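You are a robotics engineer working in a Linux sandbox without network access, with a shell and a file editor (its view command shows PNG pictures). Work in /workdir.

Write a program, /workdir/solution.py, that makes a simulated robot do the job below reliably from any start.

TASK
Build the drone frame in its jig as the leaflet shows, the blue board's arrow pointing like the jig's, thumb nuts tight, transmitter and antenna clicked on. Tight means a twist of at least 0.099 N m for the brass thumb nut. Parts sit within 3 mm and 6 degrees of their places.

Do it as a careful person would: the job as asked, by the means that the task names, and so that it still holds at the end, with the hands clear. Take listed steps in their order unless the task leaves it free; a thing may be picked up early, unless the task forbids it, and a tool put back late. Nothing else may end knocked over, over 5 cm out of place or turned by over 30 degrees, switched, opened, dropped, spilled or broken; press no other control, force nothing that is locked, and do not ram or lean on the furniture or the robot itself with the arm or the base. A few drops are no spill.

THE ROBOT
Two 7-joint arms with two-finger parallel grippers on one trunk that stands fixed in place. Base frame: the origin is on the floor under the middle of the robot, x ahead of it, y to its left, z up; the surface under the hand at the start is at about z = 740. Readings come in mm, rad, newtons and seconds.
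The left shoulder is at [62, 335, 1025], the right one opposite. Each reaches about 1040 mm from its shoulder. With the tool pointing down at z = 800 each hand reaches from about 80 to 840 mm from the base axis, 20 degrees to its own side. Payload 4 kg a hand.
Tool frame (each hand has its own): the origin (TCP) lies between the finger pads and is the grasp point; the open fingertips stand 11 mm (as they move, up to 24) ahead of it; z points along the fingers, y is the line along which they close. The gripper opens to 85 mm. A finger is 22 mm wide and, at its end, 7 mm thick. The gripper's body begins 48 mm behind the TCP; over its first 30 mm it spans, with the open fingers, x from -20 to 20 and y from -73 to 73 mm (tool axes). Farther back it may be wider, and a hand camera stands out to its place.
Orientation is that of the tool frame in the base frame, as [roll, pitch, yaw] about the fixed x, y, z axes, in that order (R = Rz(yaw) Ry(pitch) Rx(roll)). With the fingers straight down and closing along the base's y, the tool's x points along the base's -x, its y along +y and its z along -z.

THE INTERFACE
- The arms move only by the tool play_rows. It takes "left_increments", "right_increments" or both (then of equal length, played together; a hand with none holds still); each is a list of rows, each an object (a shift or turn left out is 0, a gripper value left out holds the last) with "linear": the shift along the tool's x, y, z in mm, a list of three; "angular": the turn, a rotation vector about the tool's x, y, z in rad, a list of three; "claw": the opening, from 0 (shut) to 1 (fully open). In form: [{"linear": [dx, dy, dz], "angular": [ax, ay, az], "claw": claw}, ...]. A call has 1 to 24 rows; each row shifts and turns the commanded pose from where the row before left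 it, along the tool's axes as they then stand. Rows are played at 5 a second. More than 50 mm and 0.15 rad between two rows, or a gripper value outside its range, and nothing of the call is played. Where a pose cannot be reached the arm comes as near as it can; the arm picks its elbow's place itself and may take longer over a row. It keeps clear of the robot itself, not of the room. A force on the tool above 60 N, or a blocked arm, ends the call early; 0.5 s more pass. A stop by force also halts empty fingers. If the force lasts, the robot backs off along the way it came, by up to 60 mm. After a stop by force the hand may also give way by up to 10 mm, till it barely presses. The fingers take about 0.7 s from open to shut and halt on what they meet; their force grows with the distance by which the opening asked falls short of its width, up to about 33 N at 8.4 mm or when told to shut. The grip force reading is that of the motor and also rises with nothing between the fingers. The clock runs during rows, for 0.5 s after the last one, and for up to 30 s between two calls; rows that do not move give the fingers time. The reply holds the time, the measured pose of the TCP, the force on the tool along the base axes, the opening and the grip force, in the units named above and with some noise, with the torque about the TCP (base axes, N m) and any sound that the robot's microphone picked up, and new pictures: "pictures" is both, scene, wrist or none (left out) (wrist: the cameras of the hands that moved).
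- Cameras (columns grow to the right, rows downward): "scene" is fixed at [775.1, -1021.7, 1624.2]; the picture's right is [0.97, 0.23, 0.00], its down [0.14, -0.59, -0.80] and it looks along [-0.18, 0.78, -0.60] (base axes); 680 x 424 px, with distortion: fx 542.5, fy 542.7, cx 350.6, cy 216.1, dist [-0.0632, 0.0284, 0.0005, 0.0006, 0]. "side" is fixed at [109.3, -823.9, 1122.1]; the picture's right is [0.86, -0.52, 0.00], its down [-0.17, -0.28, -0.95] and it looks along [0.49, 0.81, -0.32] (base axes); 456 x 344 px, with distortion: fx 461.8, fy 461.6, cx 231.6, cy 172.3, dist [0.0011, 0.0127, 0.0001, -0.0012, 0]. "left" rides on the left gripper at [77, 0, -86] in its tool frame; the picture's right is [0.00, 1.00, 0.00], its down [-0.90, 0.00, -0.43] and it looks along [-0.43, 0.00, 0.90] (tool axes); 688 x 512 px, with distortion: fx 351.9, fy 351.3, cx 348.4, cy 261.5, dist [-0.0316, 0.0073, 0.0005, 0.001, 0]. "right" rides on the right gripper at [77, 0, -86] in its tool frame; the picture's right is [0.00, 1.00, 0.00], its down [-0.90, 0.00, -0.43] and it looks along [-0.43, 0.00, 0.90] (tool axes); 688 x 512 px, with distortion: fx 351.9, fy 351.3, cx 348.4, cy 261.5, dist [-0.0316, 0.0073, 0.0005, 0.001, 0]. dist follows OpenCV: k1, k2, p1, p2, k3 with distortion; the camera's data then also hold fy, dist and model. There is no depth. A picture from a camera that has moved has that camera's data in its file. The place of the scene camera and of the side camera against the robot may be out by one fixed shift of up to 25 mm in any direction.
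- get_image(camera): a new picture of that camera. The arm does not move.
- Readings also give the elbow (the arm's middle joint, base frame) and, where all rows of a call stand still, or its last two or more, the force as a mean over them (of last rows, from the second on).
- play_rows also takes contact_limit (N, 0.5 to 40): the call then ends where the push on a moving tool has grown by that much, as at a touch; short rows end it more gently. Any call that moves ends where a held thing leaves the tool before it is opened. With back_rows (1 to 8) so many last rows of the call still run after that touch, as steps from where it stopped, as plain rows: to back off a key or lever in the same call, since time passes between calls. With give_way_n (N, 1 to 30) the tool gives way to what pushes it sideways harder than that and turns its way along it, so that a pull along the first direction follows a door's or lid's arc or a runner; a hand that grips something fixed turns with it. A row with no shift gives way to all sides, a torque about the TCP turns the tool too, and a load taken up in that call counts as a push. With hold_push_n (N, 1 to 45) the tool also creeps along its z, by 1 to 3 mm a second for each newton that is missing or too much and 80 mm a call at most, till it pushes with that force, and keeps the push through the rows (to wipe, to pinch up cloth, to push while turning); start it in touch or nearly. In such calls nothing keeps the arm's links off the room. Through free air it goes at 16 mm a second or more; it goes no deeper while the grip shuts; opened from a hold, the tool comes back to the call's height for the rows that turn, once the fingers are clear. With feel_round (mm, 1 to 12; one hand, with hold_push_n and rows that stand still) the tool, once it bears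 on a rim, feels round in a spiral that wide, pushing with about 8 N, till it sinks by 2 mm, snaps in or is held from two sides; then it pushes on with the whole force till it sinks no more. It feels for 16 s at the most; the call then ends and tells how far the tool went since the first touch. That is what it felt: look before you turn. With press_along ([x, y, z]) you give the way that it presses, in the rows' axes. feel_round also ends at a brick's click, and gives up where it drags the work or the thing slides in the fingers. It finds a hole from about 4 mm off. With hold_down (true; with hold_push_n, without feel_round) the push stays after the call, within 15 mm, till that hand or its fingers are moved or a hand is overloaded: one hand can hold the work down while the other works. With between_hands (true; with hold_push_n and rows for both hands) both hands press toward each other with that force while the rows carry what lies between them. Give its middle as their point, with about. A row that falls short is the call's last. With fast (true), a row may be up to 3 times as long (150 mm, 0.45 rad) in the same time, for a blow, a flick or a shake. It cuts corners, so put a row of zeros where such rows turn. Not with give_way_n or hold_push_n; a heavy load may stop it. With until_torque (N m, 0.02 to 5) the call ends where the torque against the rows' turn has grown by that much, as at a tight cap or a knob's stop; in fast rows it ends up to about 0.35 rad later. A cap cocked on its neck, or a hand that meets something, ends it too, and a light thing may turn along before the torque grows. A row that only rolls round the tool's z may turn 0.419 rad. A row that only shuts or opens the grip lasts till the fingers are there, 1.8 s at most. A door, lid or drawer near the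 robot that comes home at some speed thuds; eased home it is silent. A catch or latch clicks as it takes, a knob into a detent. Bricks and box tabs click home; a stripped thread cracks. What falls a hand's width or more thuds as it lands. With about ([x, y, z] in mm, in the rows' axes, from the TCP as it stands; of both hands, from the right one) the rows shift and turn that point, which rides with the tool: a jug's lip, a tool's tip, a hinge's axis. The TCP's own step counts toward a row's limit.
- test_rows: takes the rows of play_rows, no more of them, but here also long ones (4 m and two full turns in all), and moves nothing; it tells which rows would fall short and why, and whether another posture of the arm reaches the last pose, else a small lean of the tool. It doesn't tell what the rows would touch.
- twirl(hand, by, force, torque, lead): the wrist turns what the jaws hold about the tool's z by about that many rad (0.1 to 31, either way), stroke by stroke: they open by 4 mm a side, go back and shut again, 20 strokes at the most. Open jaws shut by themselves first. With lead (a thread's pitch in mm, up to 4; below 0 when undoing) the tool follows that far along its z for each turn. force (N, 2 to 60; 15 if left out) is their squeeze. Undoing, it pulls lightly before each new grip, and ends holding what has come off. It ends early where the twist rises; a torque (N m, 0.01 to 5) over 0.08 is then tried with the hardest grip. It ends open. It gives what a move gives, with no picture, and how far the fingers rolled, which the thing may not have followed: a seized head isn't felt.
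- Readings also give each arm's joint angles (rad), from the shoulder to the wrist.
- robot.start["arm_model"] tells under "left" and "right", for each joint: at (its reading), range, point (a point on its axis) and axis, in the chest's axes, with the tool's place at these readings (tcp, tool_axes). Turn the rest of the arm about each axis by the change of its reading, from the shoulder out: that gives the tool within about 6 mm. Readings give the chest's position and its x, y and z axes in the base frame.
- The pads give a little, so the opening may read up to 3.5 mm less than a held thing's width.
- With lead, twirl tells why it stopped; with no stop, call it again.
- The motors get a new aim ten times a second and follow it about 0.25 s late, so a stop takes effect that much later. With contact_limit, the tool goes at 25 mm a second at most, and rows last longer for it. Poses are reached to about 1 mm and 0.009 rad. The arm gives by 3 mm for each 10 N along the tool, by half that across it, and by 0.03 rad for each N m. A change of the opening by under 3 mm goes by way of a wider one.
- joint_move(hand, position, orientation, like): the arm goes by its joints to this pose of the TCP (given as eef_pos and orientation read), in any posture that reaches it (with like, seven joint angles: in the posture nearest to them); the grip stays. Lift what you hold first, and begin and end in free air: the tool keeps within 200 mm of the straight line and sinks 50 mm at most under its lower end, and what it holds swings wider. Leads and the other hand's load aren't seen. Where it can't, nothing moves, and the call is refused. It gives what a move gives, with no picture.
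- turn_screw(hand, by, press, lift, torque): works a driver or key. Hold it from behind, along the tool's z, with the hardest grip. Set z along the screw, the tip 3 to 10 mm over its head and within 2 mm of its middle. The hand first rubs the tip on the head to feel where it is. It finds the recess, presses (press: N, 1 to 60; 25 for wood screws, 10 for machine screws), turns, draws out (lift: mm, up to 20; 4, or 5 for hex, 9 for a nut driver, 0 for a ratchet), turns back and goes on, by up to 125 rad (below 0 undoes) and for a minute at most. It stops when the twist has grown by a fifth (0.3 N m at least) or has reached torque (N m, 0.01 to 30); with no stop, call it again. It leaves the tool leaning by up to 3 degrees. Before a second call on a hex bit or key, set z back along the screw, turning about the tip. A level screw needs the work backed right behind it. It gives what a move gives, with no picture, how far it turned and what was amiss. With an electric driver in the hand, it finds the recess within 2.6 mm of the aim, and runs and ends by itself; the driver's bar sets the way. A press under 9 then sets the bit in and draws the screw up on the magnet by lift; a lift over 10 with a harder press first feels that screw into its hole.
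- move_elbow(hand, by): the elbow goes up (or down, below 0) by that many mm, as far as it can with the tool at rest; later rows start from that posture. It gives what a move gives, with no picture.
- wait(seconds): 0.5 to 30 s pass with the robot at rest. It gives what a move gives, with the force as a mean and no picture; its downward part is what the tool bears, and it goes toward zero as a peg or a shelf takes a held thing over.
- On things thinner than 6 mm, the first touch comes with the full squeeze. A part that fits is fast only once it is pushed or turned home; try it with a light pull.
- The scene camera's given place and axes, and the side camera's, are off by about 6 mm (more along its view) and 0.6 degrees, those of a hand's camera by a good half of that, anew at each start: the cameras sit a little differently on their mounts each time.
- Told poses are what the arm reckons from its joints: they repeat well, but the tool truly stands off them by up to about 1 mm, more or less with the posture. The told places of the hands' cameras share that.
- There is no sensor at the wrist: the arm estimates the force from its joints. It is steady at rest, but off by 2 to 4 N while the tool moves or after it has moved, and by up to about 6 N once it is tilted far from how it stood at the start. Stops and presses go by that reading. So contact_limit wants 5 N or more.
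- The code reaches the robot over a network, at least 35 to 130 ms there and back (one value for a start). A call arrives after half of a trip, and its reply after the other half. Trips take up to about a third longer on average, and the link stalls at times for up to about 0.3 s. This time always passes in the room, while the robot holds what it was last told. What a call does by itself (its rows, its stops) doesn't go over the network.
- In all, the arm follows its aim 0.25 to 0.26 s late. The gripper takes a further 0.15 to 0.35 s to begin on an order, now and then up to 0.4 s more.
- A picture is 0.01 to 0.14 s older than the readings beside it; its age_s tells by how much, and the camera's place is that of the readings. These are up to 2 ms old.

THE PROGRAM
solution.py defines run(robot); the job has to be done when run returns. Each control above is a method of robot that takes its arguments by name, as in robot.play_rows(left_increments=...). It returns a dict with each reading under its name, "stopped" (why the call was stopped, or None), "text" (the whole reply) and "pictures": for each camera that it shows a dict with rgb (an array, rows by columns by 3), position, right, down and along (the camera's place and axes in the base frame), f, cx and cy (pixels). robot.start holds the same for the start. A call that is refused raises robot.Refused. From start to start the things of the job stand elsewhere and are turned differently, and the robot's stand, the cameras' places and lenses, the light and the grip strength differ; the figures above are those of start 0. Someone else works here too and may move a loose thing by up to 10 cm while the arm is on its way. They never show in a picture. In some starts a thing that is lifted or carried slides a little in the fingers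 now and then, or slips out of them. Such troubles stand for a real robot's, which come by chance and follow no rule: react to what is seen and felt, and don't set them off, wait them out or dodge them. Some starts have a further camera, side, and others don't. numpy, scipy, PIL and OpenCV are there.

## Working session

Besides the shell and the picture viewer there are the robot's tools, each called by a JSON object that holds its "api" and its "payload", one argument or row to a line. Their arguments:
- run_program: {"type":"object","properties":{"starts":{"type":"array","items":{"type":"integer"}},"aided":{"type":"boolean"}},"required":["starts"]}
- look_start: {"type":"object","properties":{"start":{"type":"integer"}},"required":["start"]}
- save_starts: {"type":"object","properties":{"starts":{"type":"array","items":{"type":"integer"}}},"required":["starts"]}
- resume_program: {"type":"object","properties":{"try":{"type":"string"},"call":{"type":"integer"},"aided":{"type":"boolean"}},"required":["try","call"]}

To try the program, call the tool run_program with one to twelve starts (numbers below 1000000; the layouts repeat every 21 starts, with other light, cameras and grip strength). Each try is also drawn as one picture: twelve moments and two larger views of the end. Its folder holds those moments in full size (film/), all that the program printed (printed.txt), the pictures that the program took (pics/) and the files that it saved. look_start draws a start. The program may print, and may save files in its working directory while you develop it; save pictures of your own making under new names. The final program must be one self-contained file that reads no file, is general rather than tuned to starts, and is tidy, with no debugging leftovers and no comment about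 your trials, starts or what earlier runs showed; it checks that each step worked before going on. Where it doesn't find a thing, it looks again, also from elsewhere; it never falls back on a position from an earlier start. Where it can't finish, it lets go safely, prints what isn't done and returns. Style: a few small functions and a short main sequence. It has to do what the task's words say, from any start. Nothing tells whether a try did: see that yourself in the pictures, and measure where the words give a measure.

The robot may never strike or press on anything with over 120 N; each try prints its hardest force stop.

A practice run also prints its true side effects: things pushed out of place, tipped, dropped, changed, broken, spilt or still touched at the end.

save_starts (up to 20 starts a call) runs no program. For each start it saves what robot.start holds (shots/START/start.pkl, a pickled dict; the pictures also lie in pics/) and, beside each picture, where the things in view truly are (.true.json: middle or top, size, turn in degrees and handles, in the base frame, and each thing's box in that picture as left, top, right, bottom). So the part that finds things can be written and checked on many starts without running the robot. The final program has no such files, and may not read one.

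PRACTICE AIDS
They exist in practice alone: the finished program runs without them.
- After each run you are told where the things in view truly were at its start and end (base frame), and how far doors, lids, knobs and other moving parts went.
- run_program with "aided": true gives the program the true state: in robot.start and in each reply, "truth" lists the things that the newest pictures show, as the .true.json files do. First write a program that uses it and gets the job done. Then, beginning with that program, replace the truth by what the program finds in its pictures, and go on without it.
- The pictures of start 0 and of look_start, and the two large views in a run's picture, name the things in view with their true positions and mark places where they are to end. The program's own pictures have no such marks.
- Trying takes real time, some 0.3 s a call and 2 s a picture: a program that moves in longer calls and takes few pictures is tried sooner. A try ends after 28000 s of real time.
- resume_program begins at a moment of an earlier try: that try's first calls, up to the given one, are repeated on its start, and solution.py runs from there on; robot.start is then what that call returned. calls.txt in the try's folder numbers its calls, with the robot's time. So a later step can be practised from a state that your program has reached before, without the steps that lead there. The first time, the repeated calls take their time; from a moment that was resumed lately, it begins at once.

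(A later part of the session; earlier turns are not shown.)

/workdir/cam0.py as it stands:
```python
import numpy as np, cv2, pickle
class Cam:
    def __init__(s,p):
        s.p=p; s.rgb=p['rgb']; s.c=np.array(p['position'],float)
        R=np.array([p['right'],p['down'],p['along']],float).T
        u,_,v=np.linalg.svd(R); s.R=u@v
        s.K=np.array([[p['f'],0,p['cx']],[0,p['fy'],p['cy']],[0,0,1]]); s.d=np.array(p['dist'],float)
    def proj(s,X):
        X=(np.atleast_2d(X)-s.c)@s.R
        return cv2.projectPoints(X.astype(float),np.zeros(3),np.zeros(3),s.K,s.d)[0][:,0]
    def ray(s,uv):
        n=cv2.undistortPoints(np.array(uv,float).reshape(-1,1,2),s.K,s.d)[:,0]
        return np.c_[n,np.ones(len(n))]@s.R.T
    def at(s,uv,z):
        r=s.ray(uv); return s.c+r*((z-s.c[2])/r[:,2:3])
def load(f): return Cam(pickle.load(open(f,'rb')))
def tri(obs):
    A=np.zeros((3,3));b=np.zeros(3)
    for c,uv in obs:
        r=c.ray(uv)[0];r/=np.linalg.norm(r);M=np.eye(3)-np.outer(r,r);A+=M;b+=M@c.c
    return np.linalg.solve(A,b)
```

{"api": "run_program", "payload": {
  "starts": [2,6],
  "aided": true
}}

```text
start 2: the program ran to its end; ended at 376 s after 178 calls; force stops 0; side effects: none; picture: runs/007_start2/film.png
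truly, at the start (base frame, mm): bottom plate middle [452.0, 236.0, 770.0], turned 2.0 degrees; middle plate middle [677.0, 335.0, 764.0], turned -163.0 degrees; top plate middle [722.0, 372.0, 754.0], turned -91.0 degrees; orange motor arm middle [606.0, -321.0, 757.0], turned -180.0 degrees; orange motor arm middle [463.0, 103.0, 757.0], turned 90.0 degrees; silver motor arm middle [611.0, -120.0, 757.0], turned -94.0 degrees; silver motor arm middle [788.0, -167.0, 757.0], turned -6.0 degrees; purple spacer middle [525.0, -270.0, 755.0], turned 9.0 degrees; purple spacer middle [616.0, -233.0, 763.0], turned -147.0 degrees; purple spacer middle [336.0, -163.0, 755.0], turned 170.0 degrees; purple spacer middle [669.0, -56.0, 755.0], turned 61.0 degrees; red speed controller middle [460.0, 493.0, 754.0], turned -89.0 degrees; blue flight controller middle [722.0, 474.0, 744.0], turned -157.0 degrees; orange camera middle [371.0, 389.0, 750.0], turned 101.0 degrees; brass thumb nut middle [445.0, -27.0, 745.0], turned -102.0 degrees; brass thumb nut middle [421.0, -86.0, 745.0], turned 153.0 degrees
truly, at the end (base frame, mm): bottom plate middle [452.0, 236.0, 770.0], turned 2.0 degrees; middle plate middle [677.0, 335.0, 764.0], turned -163.0 degrees; top plate middle [722.0, 372.0, 754.0], turned -91.0 degrees; orange motor arm middle [606.0, -321.0, 757.0], turned -180.0 degrees; orange motor arm middle [463.0, 103.0, 757.0], turned 90.0 degrees; silver motor arm middle [611.0, -120.0, 757.0], turned -94.0 degrees; silver motor arm middle [788.0, -167.0, 757.0], turned -6.0 degrees; purple spacer middle [525.0, -270.0, 755.0], turned 9.0 degrees; purple spacer middle [616.0, -233.0, 763.0], turned -147.0 degrees; purple spacer middle [336.0, -163.0, 755.0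], turned 170.0 degrees; purple spacer middle [669.0, -56.0, 755.0], turned 61.0 degrees; red speed controller middle [460.0, 493.0, 754.0], turned -89.0 degrees; blue flight controller middle [722.0, 474.0, 744.0], turned -157.0 degrees; orange camera middle [371.0, 389.0, 750.0], turned 101.0 degrees; brass thumb nut middle [445.0, -27.0, 745.0], turned -102.0 degrees; brass thumb nut middle [421.0, -86.0, 745.0], turned 153.0 degrees
2, 1.632, 0.583, 1.1, 2.023]
bottom1 51.6 [0.342, 0.552, 0.051, 1.939, 0.248, 0.73, 1.052]
bottom2 58.0 [0.73, 0.525, 0.653, 2.101, -0.515, 0.677, 0.269]
bottom3 64.5 [0.34, 0.602, 0.499, 2.019, -0.929, 0.892, -0.738]
bottom4 71.8 [-0.513, 0.658, -0.789, 2.466, -0.456, -0.438, -2.197]
oarm0 87.0 [-0.133, 0.946, -0.881, 1.484, 0.565, 1.133, 1.822]
oarm1 93.5 [0.552, 0.672, -0.042, 1.681, 0.232, 0.922, 0.801]
oarm2 100.0 [0.949, 0.623, 0.592, 1.88, -0.485, 0.787, -0.091]
oarm3 106.5 [0.567, 0.63, 0.428, 1.929, -0.967, 0.808, -1.011]
oarm4 113.4 [0.054, 0.616, -0.623, 2.382, -0.723, -0.511, -2.361]
nut0 128.2 [0.159, 1.002, -0.848, 1.312, 0.546, 1.171, 1.653]
nut1 134.5 [0.834, 0.794, 0.065, 1.412, 0.099, 1.08, 0.702]
nut2 141.2 [1.288, 0.815, 0.843, 1.641, -0.693, 1.012, -0.209]
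nut3 148.2 [0.864, 0.688, 0.473, 1.812, -1.019, 0.78, -1.272]
nut4 155.5 [0.564, 0.63, -0.436, 2.176, -1.141, -0.497, -2.258]
blue0 refused it found no way there; nothing moved
blue1 163.0 [-0.368, 1.169, -0.733, 0.777, -2.26, -1.403, -1.77]
blue2 179.8 [-0.607, 1.307, -1.349, 0.946, -1.906, -1.546, 2.84]
blue3 186.6 [-0.508, 1.386, -1.093, 0.374, -2.473, -1.658, 1.761]
blue4 194.2 [-0.946, 1.134, -1.033, 1.445, -2.379, -0.576, 0.417]
vtx0 201.4 [-0.08, 1.248, -0.785, 0.588, -2.546, -1.604, -0.819]
vtx1 208.9 [0.045, 0.976, -0.469, 1.119, -2.536, -1.25, -2.182]
vtx2 225.5 [-0.26, 1.056, -1.023, 1.326, -2.239, -1.241, 2.34]
vtx3 232.7 [-0.426, 1.161, -1.063, 1.216, -2.538, -1.094, 1.152]
vtx4 240.7 [-0.236, 0.749, -0.459, 1.869, -2.149, -0.054, -0.503]
ant0 264.5 [0.122, 1.246, 0.579, 0.456, -0.424, 1.674, -2.519]
ant1 271.4 [-0.227, 0.942, -0.225, 1.115, -0.019, 1.119, -1.447]
ant2 278.4 [-0.393, 0.916, -0.62, 1.312, 0.546, 1.08, -0.3]
ant3 286.1 [-0.087, 0.988, -0.382, 1.127, 0.759, 1.253, 1.08]
ant4 291.8 [-0.18, 0.777, -0.382, 1.759, 1.466, 0.555, 1.332]
sarm0 308.1 [0.543, 1.218, 0.7, 0.564, -0.595, 1.669, -2.834]
sarm1 314.6 [0.168, 0.862, -0.246, 1.297, -0.012, 0.937, -1.854]
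sarm2 321.7 [0.112, 0.864, -0.522, 1.372, 0.461, 1.03, -0.723]
sarm3 329.6 [0.384, 1.042, -0.351, 0.986, 0.625, 1.442, 0.761]
sarm4 335.6 [0.597, 0.771, -0.086, 1.684, 1.045, 0.716, 1.162]
spacer0 349.9 [0.62, 0.967, 0.86, 1.337, -0.593, 1.314, -2.382]
spacer1 356.1 [-0.01, 0.646, -0.086, 1.742, -0.215, 0.763, -1.44]
spacer2 362.2 [-0.332, 0.7, -0.71, 1.845, 0.609, 0.826, -0.693]
spacer3 369.6 [0.051, 0.789, -0.483, 1.632, 0.777, 1.14, 0.644]
spacer4 375.3 [0.442, 0.572, 0.003, 2.197, 1.592, 0.473, 0.703]

start 6: the program ran to its end; ended at 187 s after 99 calls; force stops 0; side effects: none; picture: runs/007_start6/film.png
truly, at the start (base frame, mm): bottom plate middle [426.0, 128.0, 771.0], turned -95.0 degrees; middle plate middle [546.0, 167.0, 763.0], turned 102.0 degrees; top plate middle [672.0, 145.0, 754.0], turned -90.0 degrees; orange motor arm middle [688.0, -262.0, 757.0], turned -111.0 degrees; orange motor arm middle [400.0, -153.0, 757.0], turned 26.0 degrees; silver motor arm middle [430.0, -64.0, 757.0], turned -9.0 degrees; silver motor arm middle [765.0, -252.0, 757.0], turned 93.0 degrees; purple spacer middle [631.0, -171.0, 764.0], turned -14.0 degrees; purple spacer middle [491.0, -145.0, 755.0], turned -150.0 degrees; purple spacer middle [795.0, -367.0, 755.0], turned 16.0 degrees; purple spacer middle [515.0, -294.0, 755.0], turned -101.0 degrees; red speed controller middle [548.0, 313.0, 754.0], turned -91.0 degrees; blue flight controller middle [740.0, 338.0, 744.0], turned -78.0 degrees; orange camera middle [959.0, 233.0, 750.0], turned -35.0 degrees; brass thumb nut middle [513.0, -398.0, 753.0], turned 76.0 degrees; brass thumb nut middle [724.0, -519.0, 745.0], turned -37.0 degrees
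truly, at the end (base frame, mm): bottom plate middle [426.0, 128.0, 771.0], turned -95.0 degrees; middle plate middle [546.0, 167.0, 763.0], turned 102.0 degrees; top plate middle [672.0, 145.0, 754.0], turned -90.0 degrees; orange motor arm middle [688.0, -262.0, 757.0], turned -111.0 degrees; orange motor arm middle [400.0, -153.0, 757.0], turned 26.0 degrees; silver motor arm middle [430.0, -64.0, 757.0], turned -9.0 degrees; silver motor arm middle [765.0, -252.0, 757.0], turned 93.0 degrees; purple spacer middle [631.0, -171.0, 764.0], turned -14.0 degrees; purple spacer middle [491.0, -145.0, 755.0], turned -150.0 degrees; purple spacer middle [795.0, -367.0, 755.0], turned 16.0 degrees; purple spacer middle [515.0, -294.0, 755.0], turned -101.0 degrees; red speed controller middle [548.0, 313.0, 754.0], turned -91.0 degrees; blue flight controller middle [740.0, 338.0, 744.0], turned -78.0 degrees; brass thumb nut middle [513.0, -398.0, 753.0], turned 76.0 degrees; brass thumb nut middle [724.0, -519.0, 745.0], turned -37.0 degrees; brass thumb nut middle [606.0, -285.0, 745.0], turned -17.0 degrees
right go [ 400 -450 1050] -> [399.9, -449.7, 1049.4] [0.0036 0.     0.0006] [0.2, -0.4, -1.4] [-1.297, 0.389, -1.318, 1.674, 0.38, 1.379, 3.063] 2.7
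middle0 5.9 [-0.012, 0.918, -0.398, 1.22, 0.185, 1.194, 2.3]
middle1 12.1 [0.62, 0.763, 0.408, 1.538, -0.117, 0.956, 1.302]
middle2 19.1 [0.757, 0.712, 0.653, 1.73, -0.545, 0.885, 0.134]
middle3 26.1 [0.405, 0.747, 0.459, 1.681, -0.897, 0.986, -0.998]
middle4 31.8 [0.71, 0.654, 0.663, 2.201, -2.011, 0.562, -1.016]
top0 refused it found no way there; nothing moved
top1 41.9 [0.187, 1.065, -0.445, 0.902, 0.585, 1.361, 0.942]
top2 48.2 [0.538, 0.923, 0.485, 1.187, -0.424, 1.127, -0.038]
top3 55.4 [0.265, 0.969, 0.319, 1.124, -0.733, 1.166, -1.288]
top4 60.7 [0.541, 0.771, 0.508, 1.799, -1.58, 0.471, -1.491]
red0 76.4 [-0.258, 0.908, -0.394, 1.244, 0.223, 1.218, 2.529]
red1 84.1 [0.328, 0.698, 0.346, 1.66, -0.021, 0.831, 1.499]
red2 90.5 [0.513, 0.691, 0.73, 1.817, -0.588, 0.859, 0.496]
red3 97.7 [0.112, 0.763, 0.487, 1.655, -0.82, 1.1, -0.761]
red4 103.1 [0.093, 0.588, 0.403, 2.227, -1.806, 0.599, -0.754]
bottom0 115.0 [-0.211, 0.88, -0.894, 1.653, 0.555, 1.037, 1.813]
bottom1 121.2 [0.539, 0.588, -0.028, 1.861, 0.248, 0.822, 0.798]
bottom2 127.5 [0.955, 0.534, 0.553, 2.04, -0.436, 0.682, -0.124]
bottom3 133.4 [0.63, 0.583, 0.501, 2.063, -1.052, 0.791, -0.892]
bottom4 140.1 [-0.03, 0.632, -0.717, 2.447, -0.716, -0.581, -2.344]
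jig0 155.8 [0.485, 1.243, 0.164, 0.414, -0.318, 1.609, 2.231]
jig1 162.5 [0.778, 1.101, 0.436, 0.782, -0.223, 1.419, 1.042]
jig2 169.9 [0.845, 0.963, 0.487, 1.096, -0.435, 1.178, -0.379]
jig3 176.7 [0.649, 0.948, 0.401, 1.196, -0.827, 1.038, -1.534]
jig4 182.2 [0.955, 0.808, 0.511, 1.716, -1.309, 0.253, -2.114]
```

```bash
cd /workdir; ls runs; ls -la --time-style=full-iso runs/007*/printed.txt runs/008*/printed.txt solution.py
```

```text
002_start1
003_start2
005_start2
006_start2
007_start2
007_start6
-rw-r--r-- 1 agent agent 3006 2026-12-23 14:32:43.308454293 +0000 runs/007_start2/printed.txt
-rw-r--r-- 1 agent agent 1706 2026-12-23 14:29:30.424362053 +0000 runs/007_start6/printed.txt
-rw-r--r-- 1 agent agent 3637 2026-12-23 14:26:32.507989646 +0000 solution.pyls: cannot access 'runs/008*/printed.txt': No such file or directory
```

```bash
cd /workdir; cat > crop.py <<'E'
import sys,glob
from cam0 import *
# crop.py out dir name:halfwidth ...
rows=[]
for a in sys.argv[3:]:
    n,hw=a.split(':');hw=int(hw)
    ims=[]
    for i in range(5):
        try: c=load(f'{sys.argv[2]}/{n}{i}.pkl')
        except: ims.append(np.zeros((380,380,3),np.uint8)); continue
        cx,cy=int(c.K[0,2]),int(c.K[1,2]-71)
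        im=cv2.getRectSubPix(c.rgb,(2*hw,2*hw),(cx,cy))
        im=(255*(im/255.)**0.7).astype(np.uint8)
        ims.append(cv2.resize(im,(380,380),interpolation=cv2.INTER_CUBIC)[::-1,::-1,::-1])
    rows.append(np.hstack(ims))
cv2.imwrite(sys.argv[1],np.vstack(rows))
E
python3 crop.py view/a.png runs/007_start2 camera:75 blue:65 vtx:50 nut:30 spacer:40; python3 crop.py view/b.png runs/007_start2 ant:70 oarm:135 sarm:135;  python3 crop.py view/c.png runs/007_start6 red:65 top:130 middle:180 bottom:190
```

```text
(no output)
```

View /workdir/view/a.png

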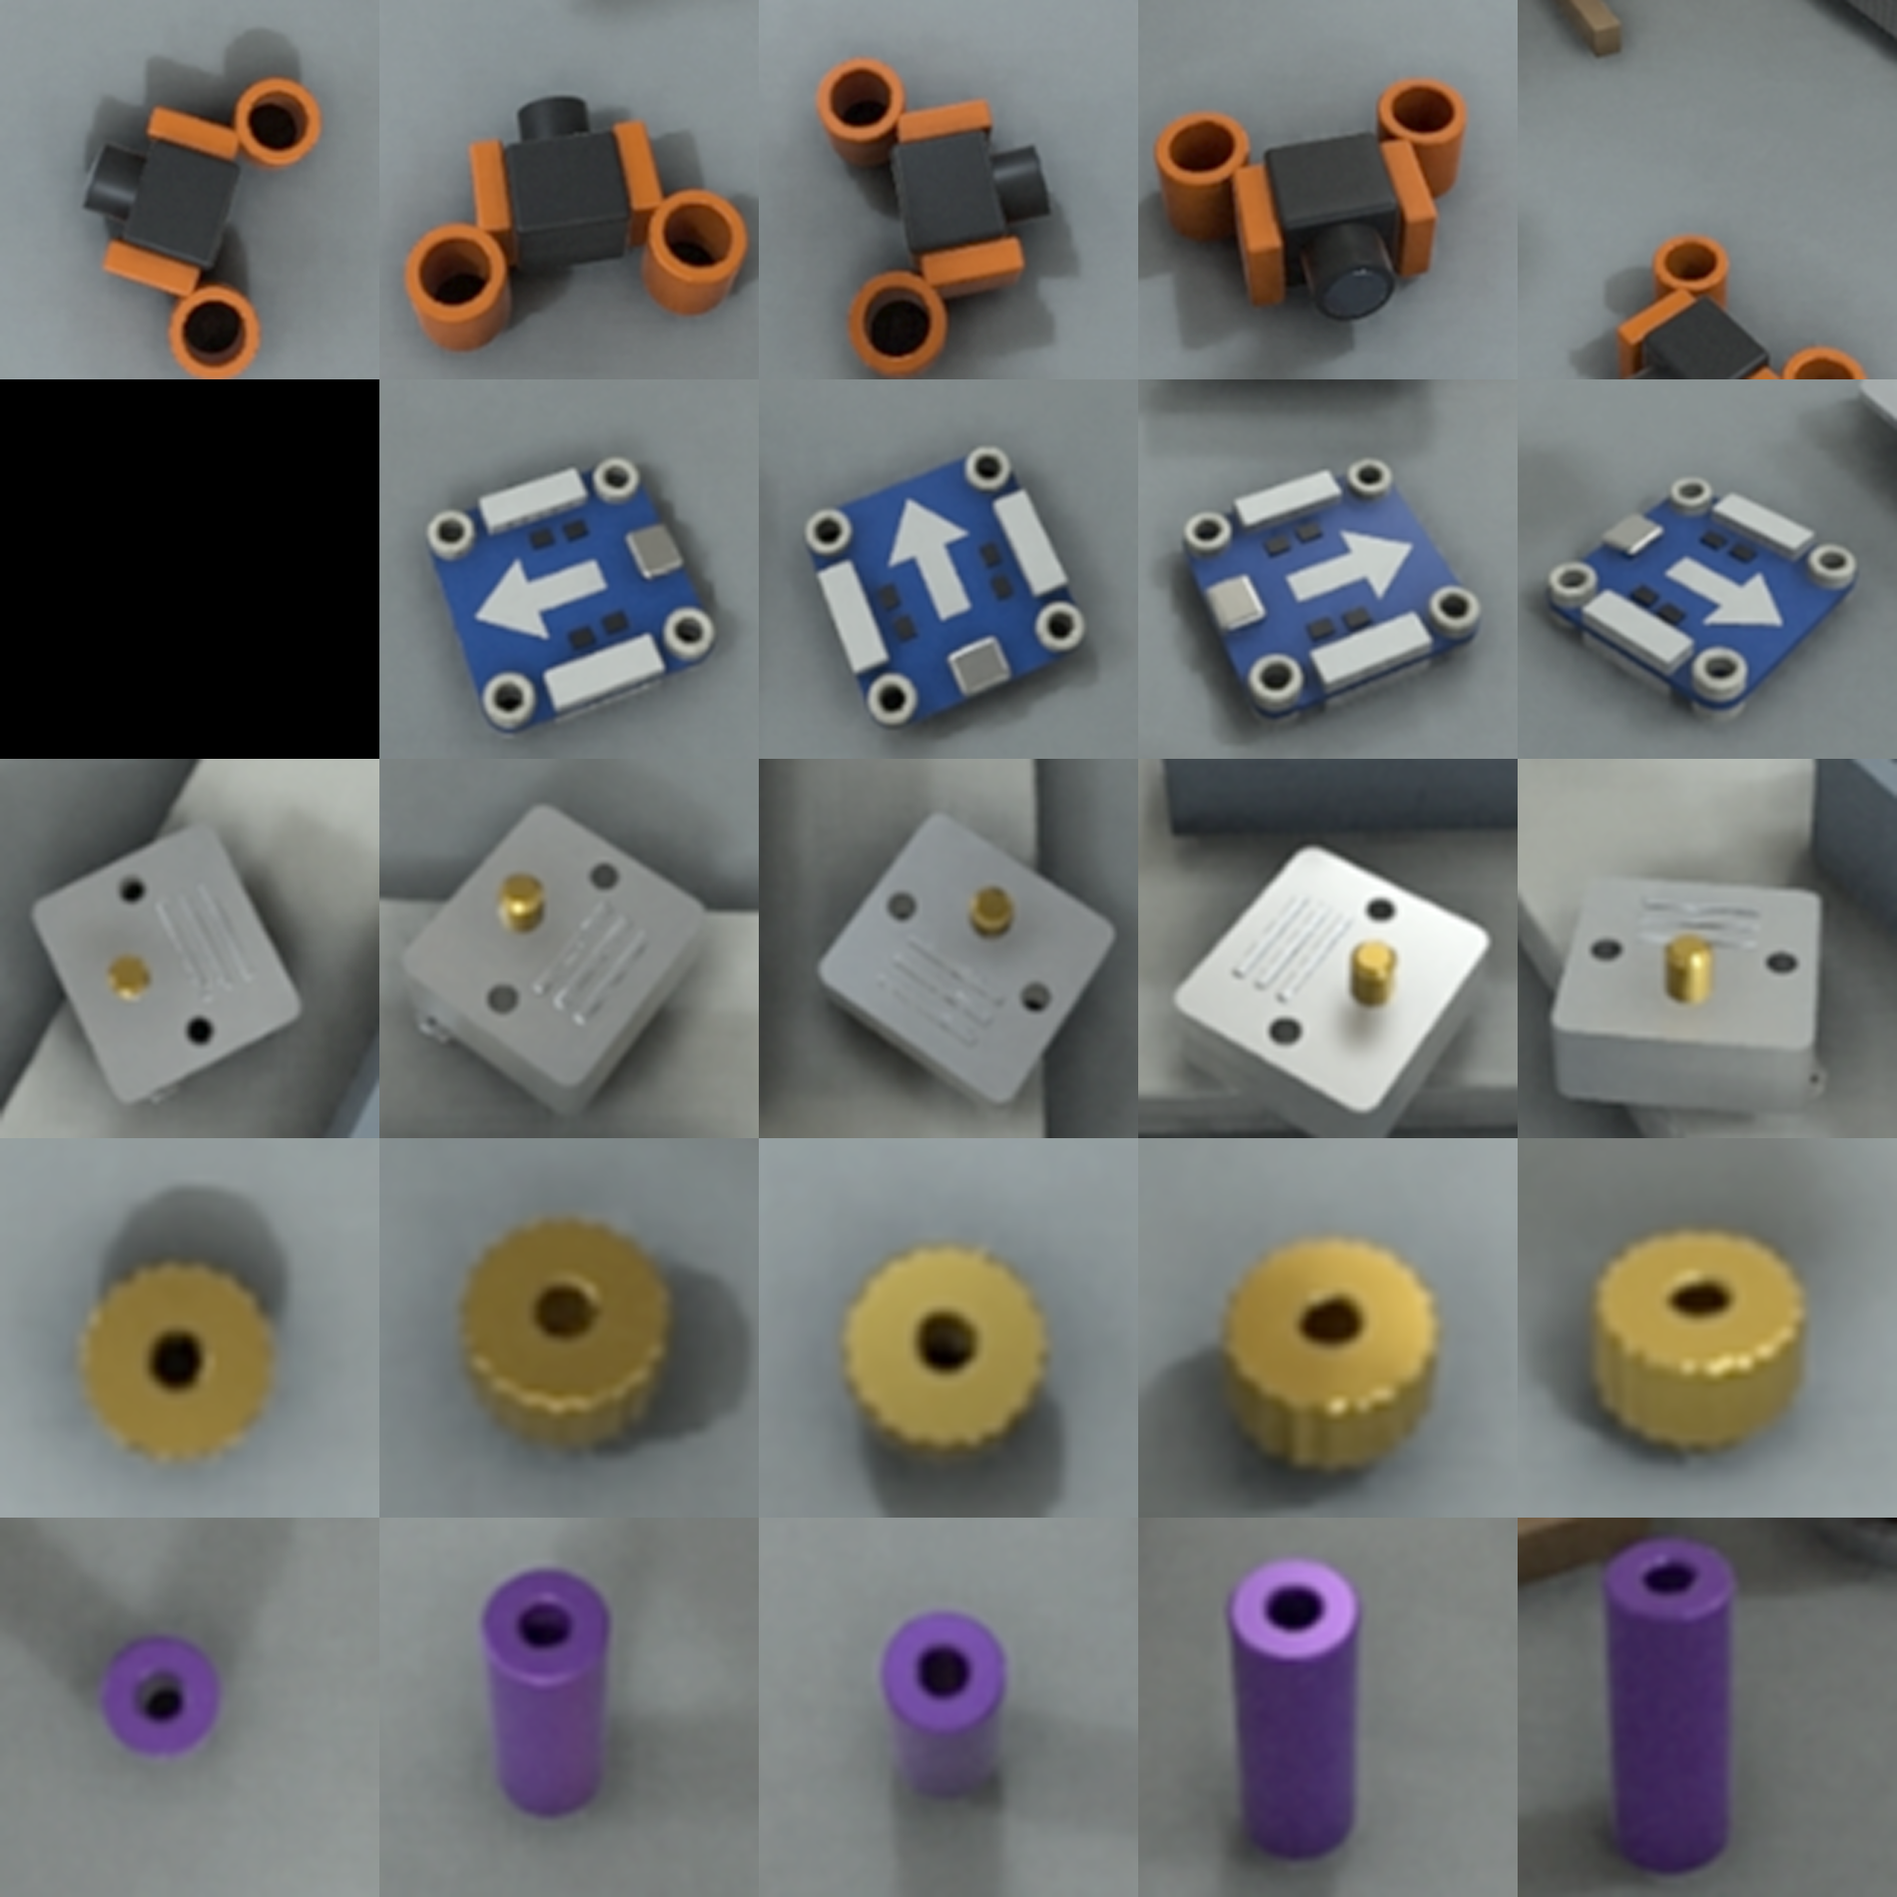

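View /workdir/view/b.png

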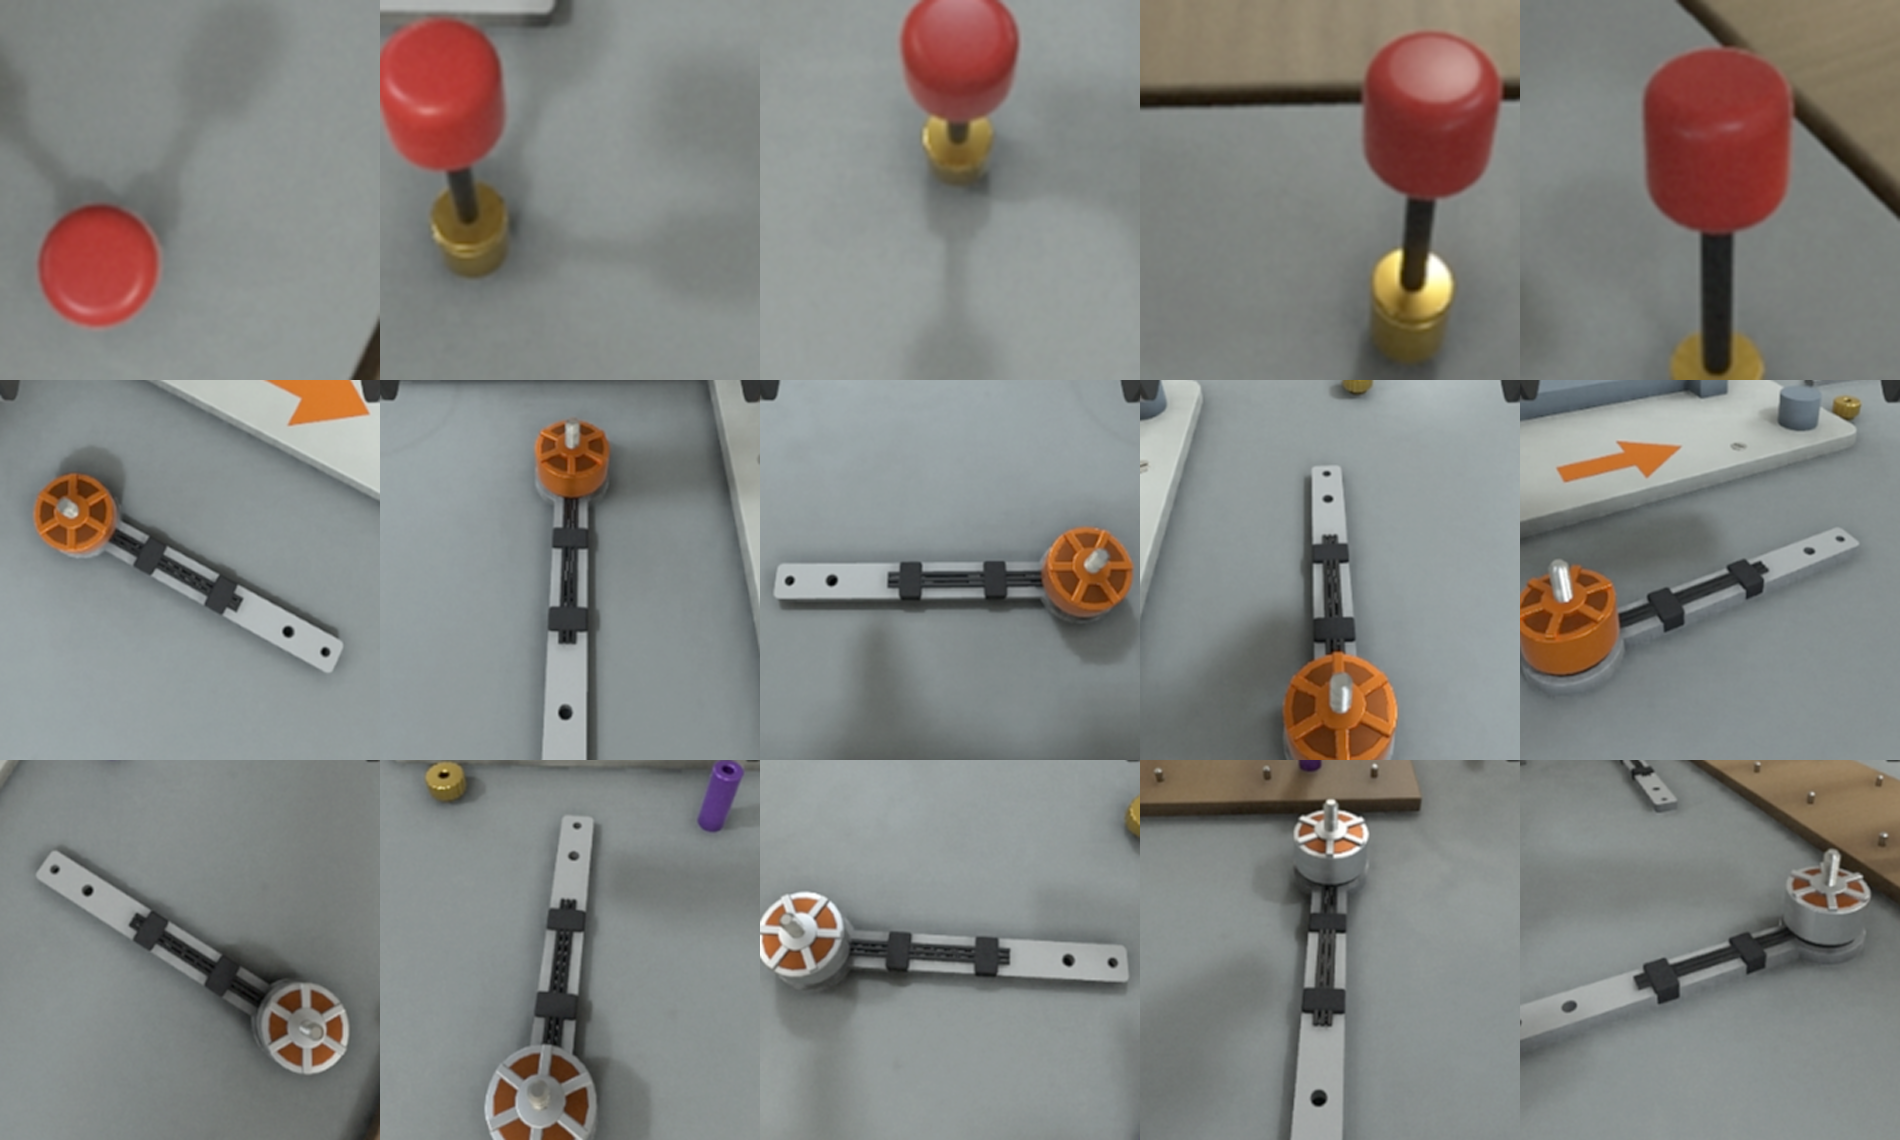

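View /workdir/view/c.png

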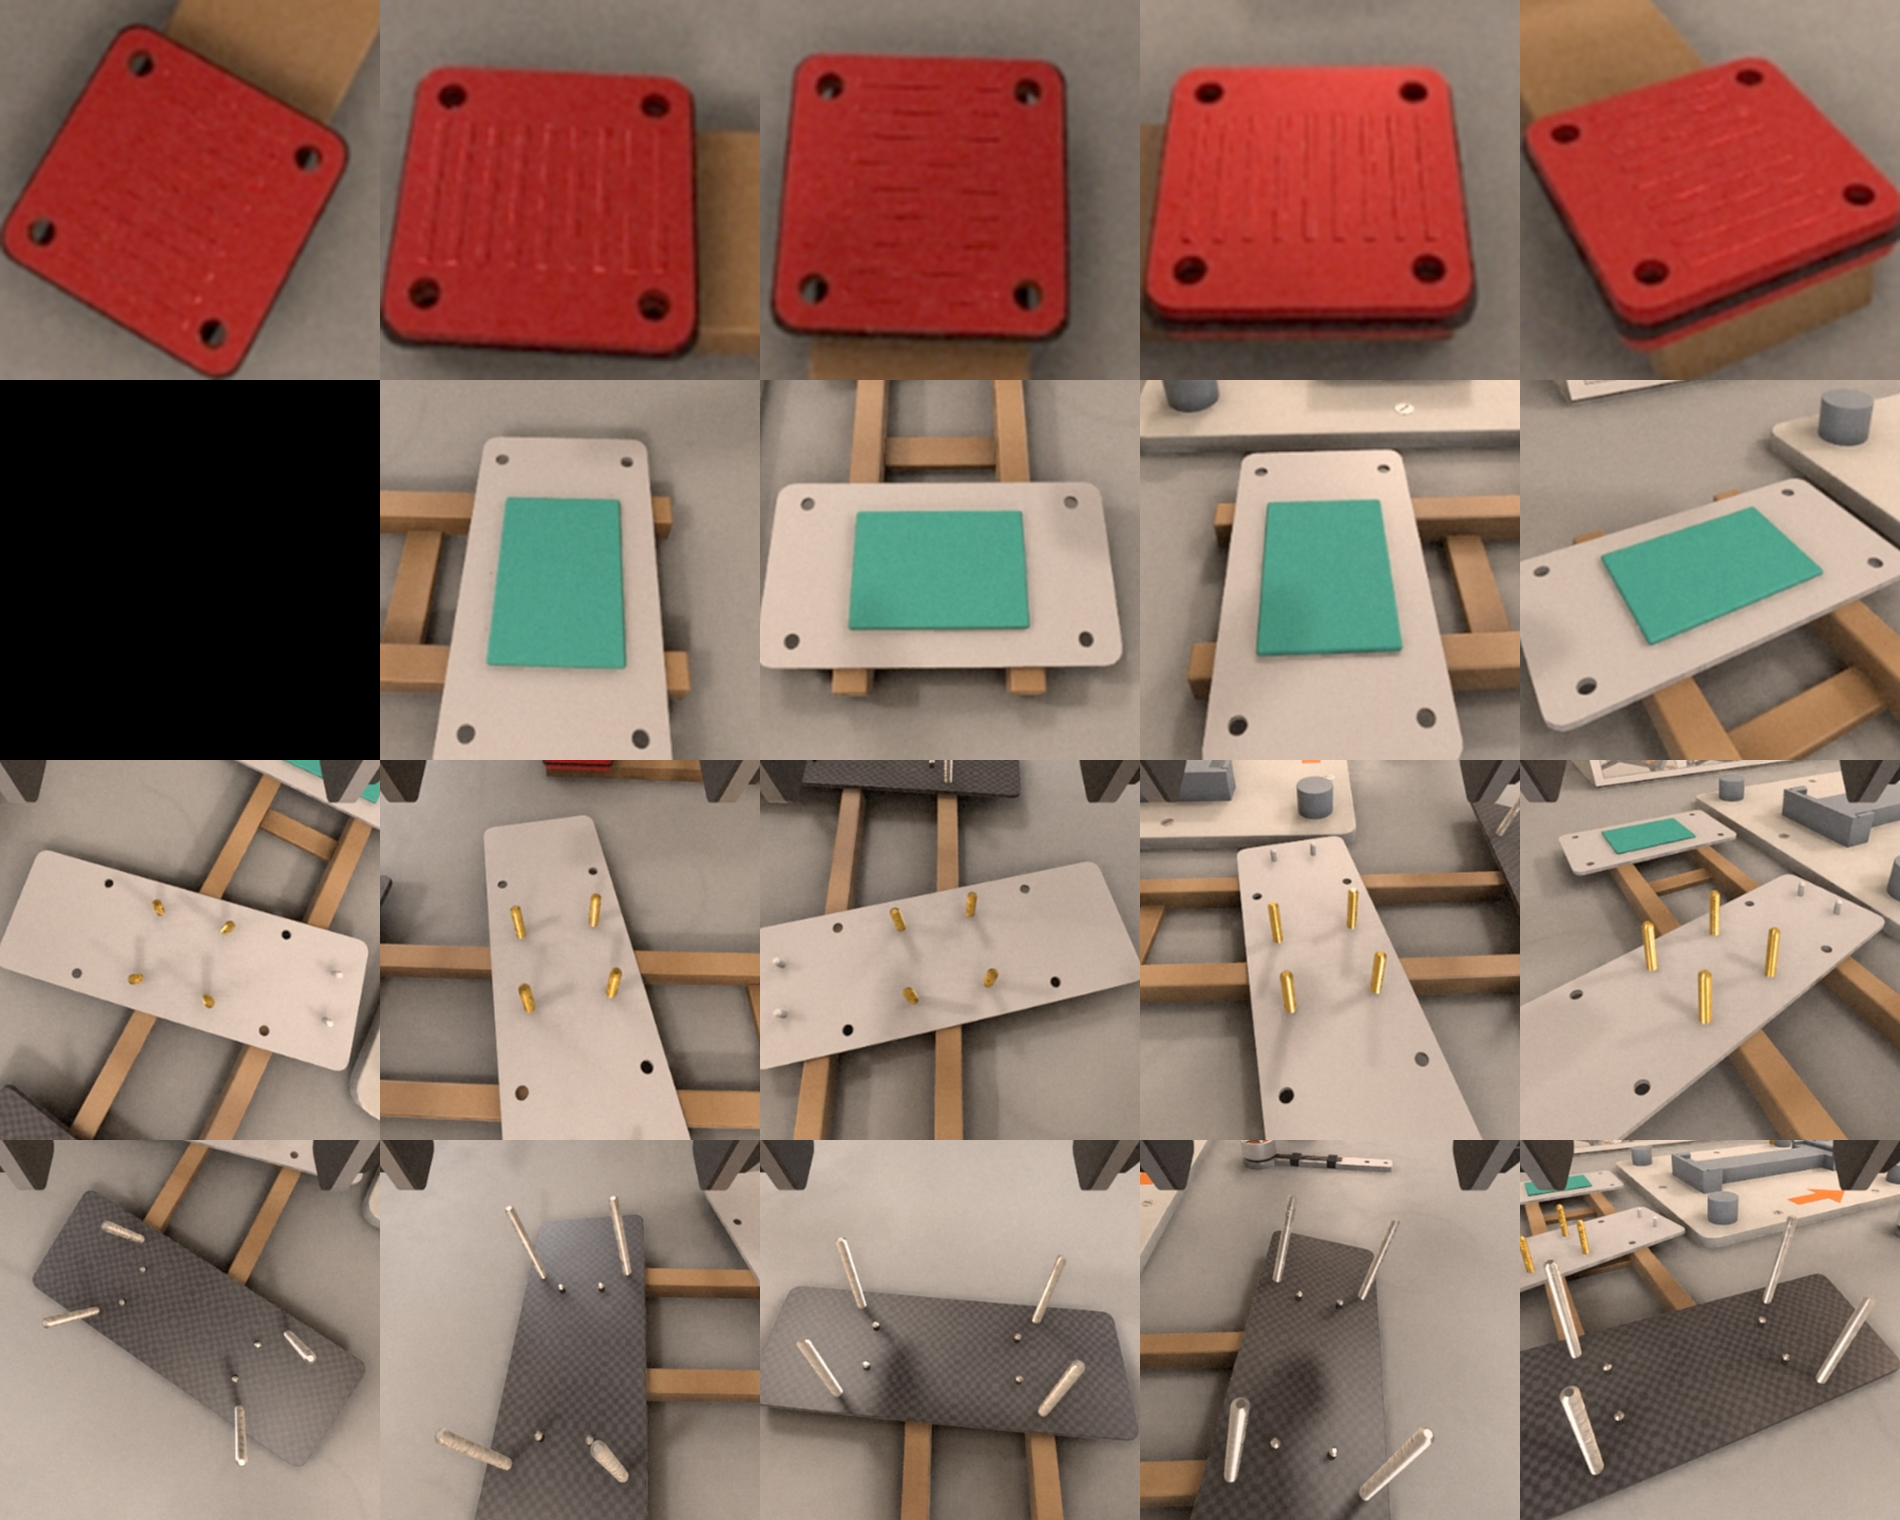

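```bash
cd /workdir
cat > rect.py <<'E'
from cam0 import *
def rect(f,c,yaw,z,hx,hy,sc,grid=10):
    cam=load(f)
    xs=np.arange(-hx*sc,hx*sc)/sc; ys=-np.arange(-hy*sc,hy*sc)/sc
    X,Y=np.meshgrid(xs,ys); a=np.radians(yaw)
    P=np.c_[c[0]+X.ravel()*np.cos(a)-Y.ravel()*np.sin(a),c[1]+X.ravel()*np.sin(a)+Y.ravel()*np.cos(a),np.full(X.size,z)]
    uv=cam.proj(P).reshape(*X.shape,2).astype(np.float32)
    im=cv2.remap(cam.rgb,uv,None,cv2.INTER_CUBIC); im=(255*(im/255.)**0.7).astype(np.uint8)[...,::-1].copy()
    o=im.copy()
    for x in range(-(hx//grid)*grid,hx,grid):
        cv2.line(o,(int((x+hx)*sc),0),(int((x+hx)*sc),9999),(0,255,255),1); cv2.putText(im,str(x),(int((x+hx)*sc)+1,10),0,0.35,(0,0,0))
    for y in range(-(hy//grid)*grid,hy,grid):
        cv2.line(o,(0,int((hy-y)*sc)),(9999,int((hy-y)*sc)),(0,255,255),1); cv2.putText(im,str(y),(1,int((hy-y)*sc)),0,0.35,(0,0,0))
    return cv2.addWeighted(im,.75,o,.25,0)
def pack(rows,out):
    R=[]
    for r in rows:
        H=max(i.shape[0] for i in r); R.append(np.hstack([np.pad(i,((0,H-i.shape[0]),(0,0),(0,0))) for i in r]))
    W=max(r.shape[1] for r in R)
    cv2.imwrite(out,np.vstack([np.pad(r,((0,0),(0,W-r.shape[1]),(0,0))) for r in R]))
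if __name__=='__main__':
    A='runs/007_start2/';B='runs/007_start6/'
    pack([[rect(A+'camera0.pkl',(371,389),101,760,25,32,8,5),rect(A+'blue2.pkl',(722,474),-157,747,25,25,10,5),rect(A+'vtx0.pkl',(648,214),45,757,25,25,10,5),rect(B+'red0.pkl',(548,313),-91,757,25,25,8,5)],
      [rect(A+'oarm0.pkl',(463,103),90,745,70,20,7),rect(A+'oarm0.pkl',(463,150),90,763,20,20,7),rect(B+'top2.pkl',(672,145),-90,754.5,60,32,4.5)],
      [rect(A+'bottom0.pkl',(452,236),2,748,90,35,5),rect(B+'middle0.pkl',(546,167),102,754,90,35,5)],
      [rect('runs/005_start2/claw0.0.pkl',(628,100),-90,749,130,125,3.4),rect('runs/005_start2/jig1.pkl',(628,100),-90,768,100,50,4.6)]],'view/a.png')
E
python3 rect.py
```

```text
(no output)
```

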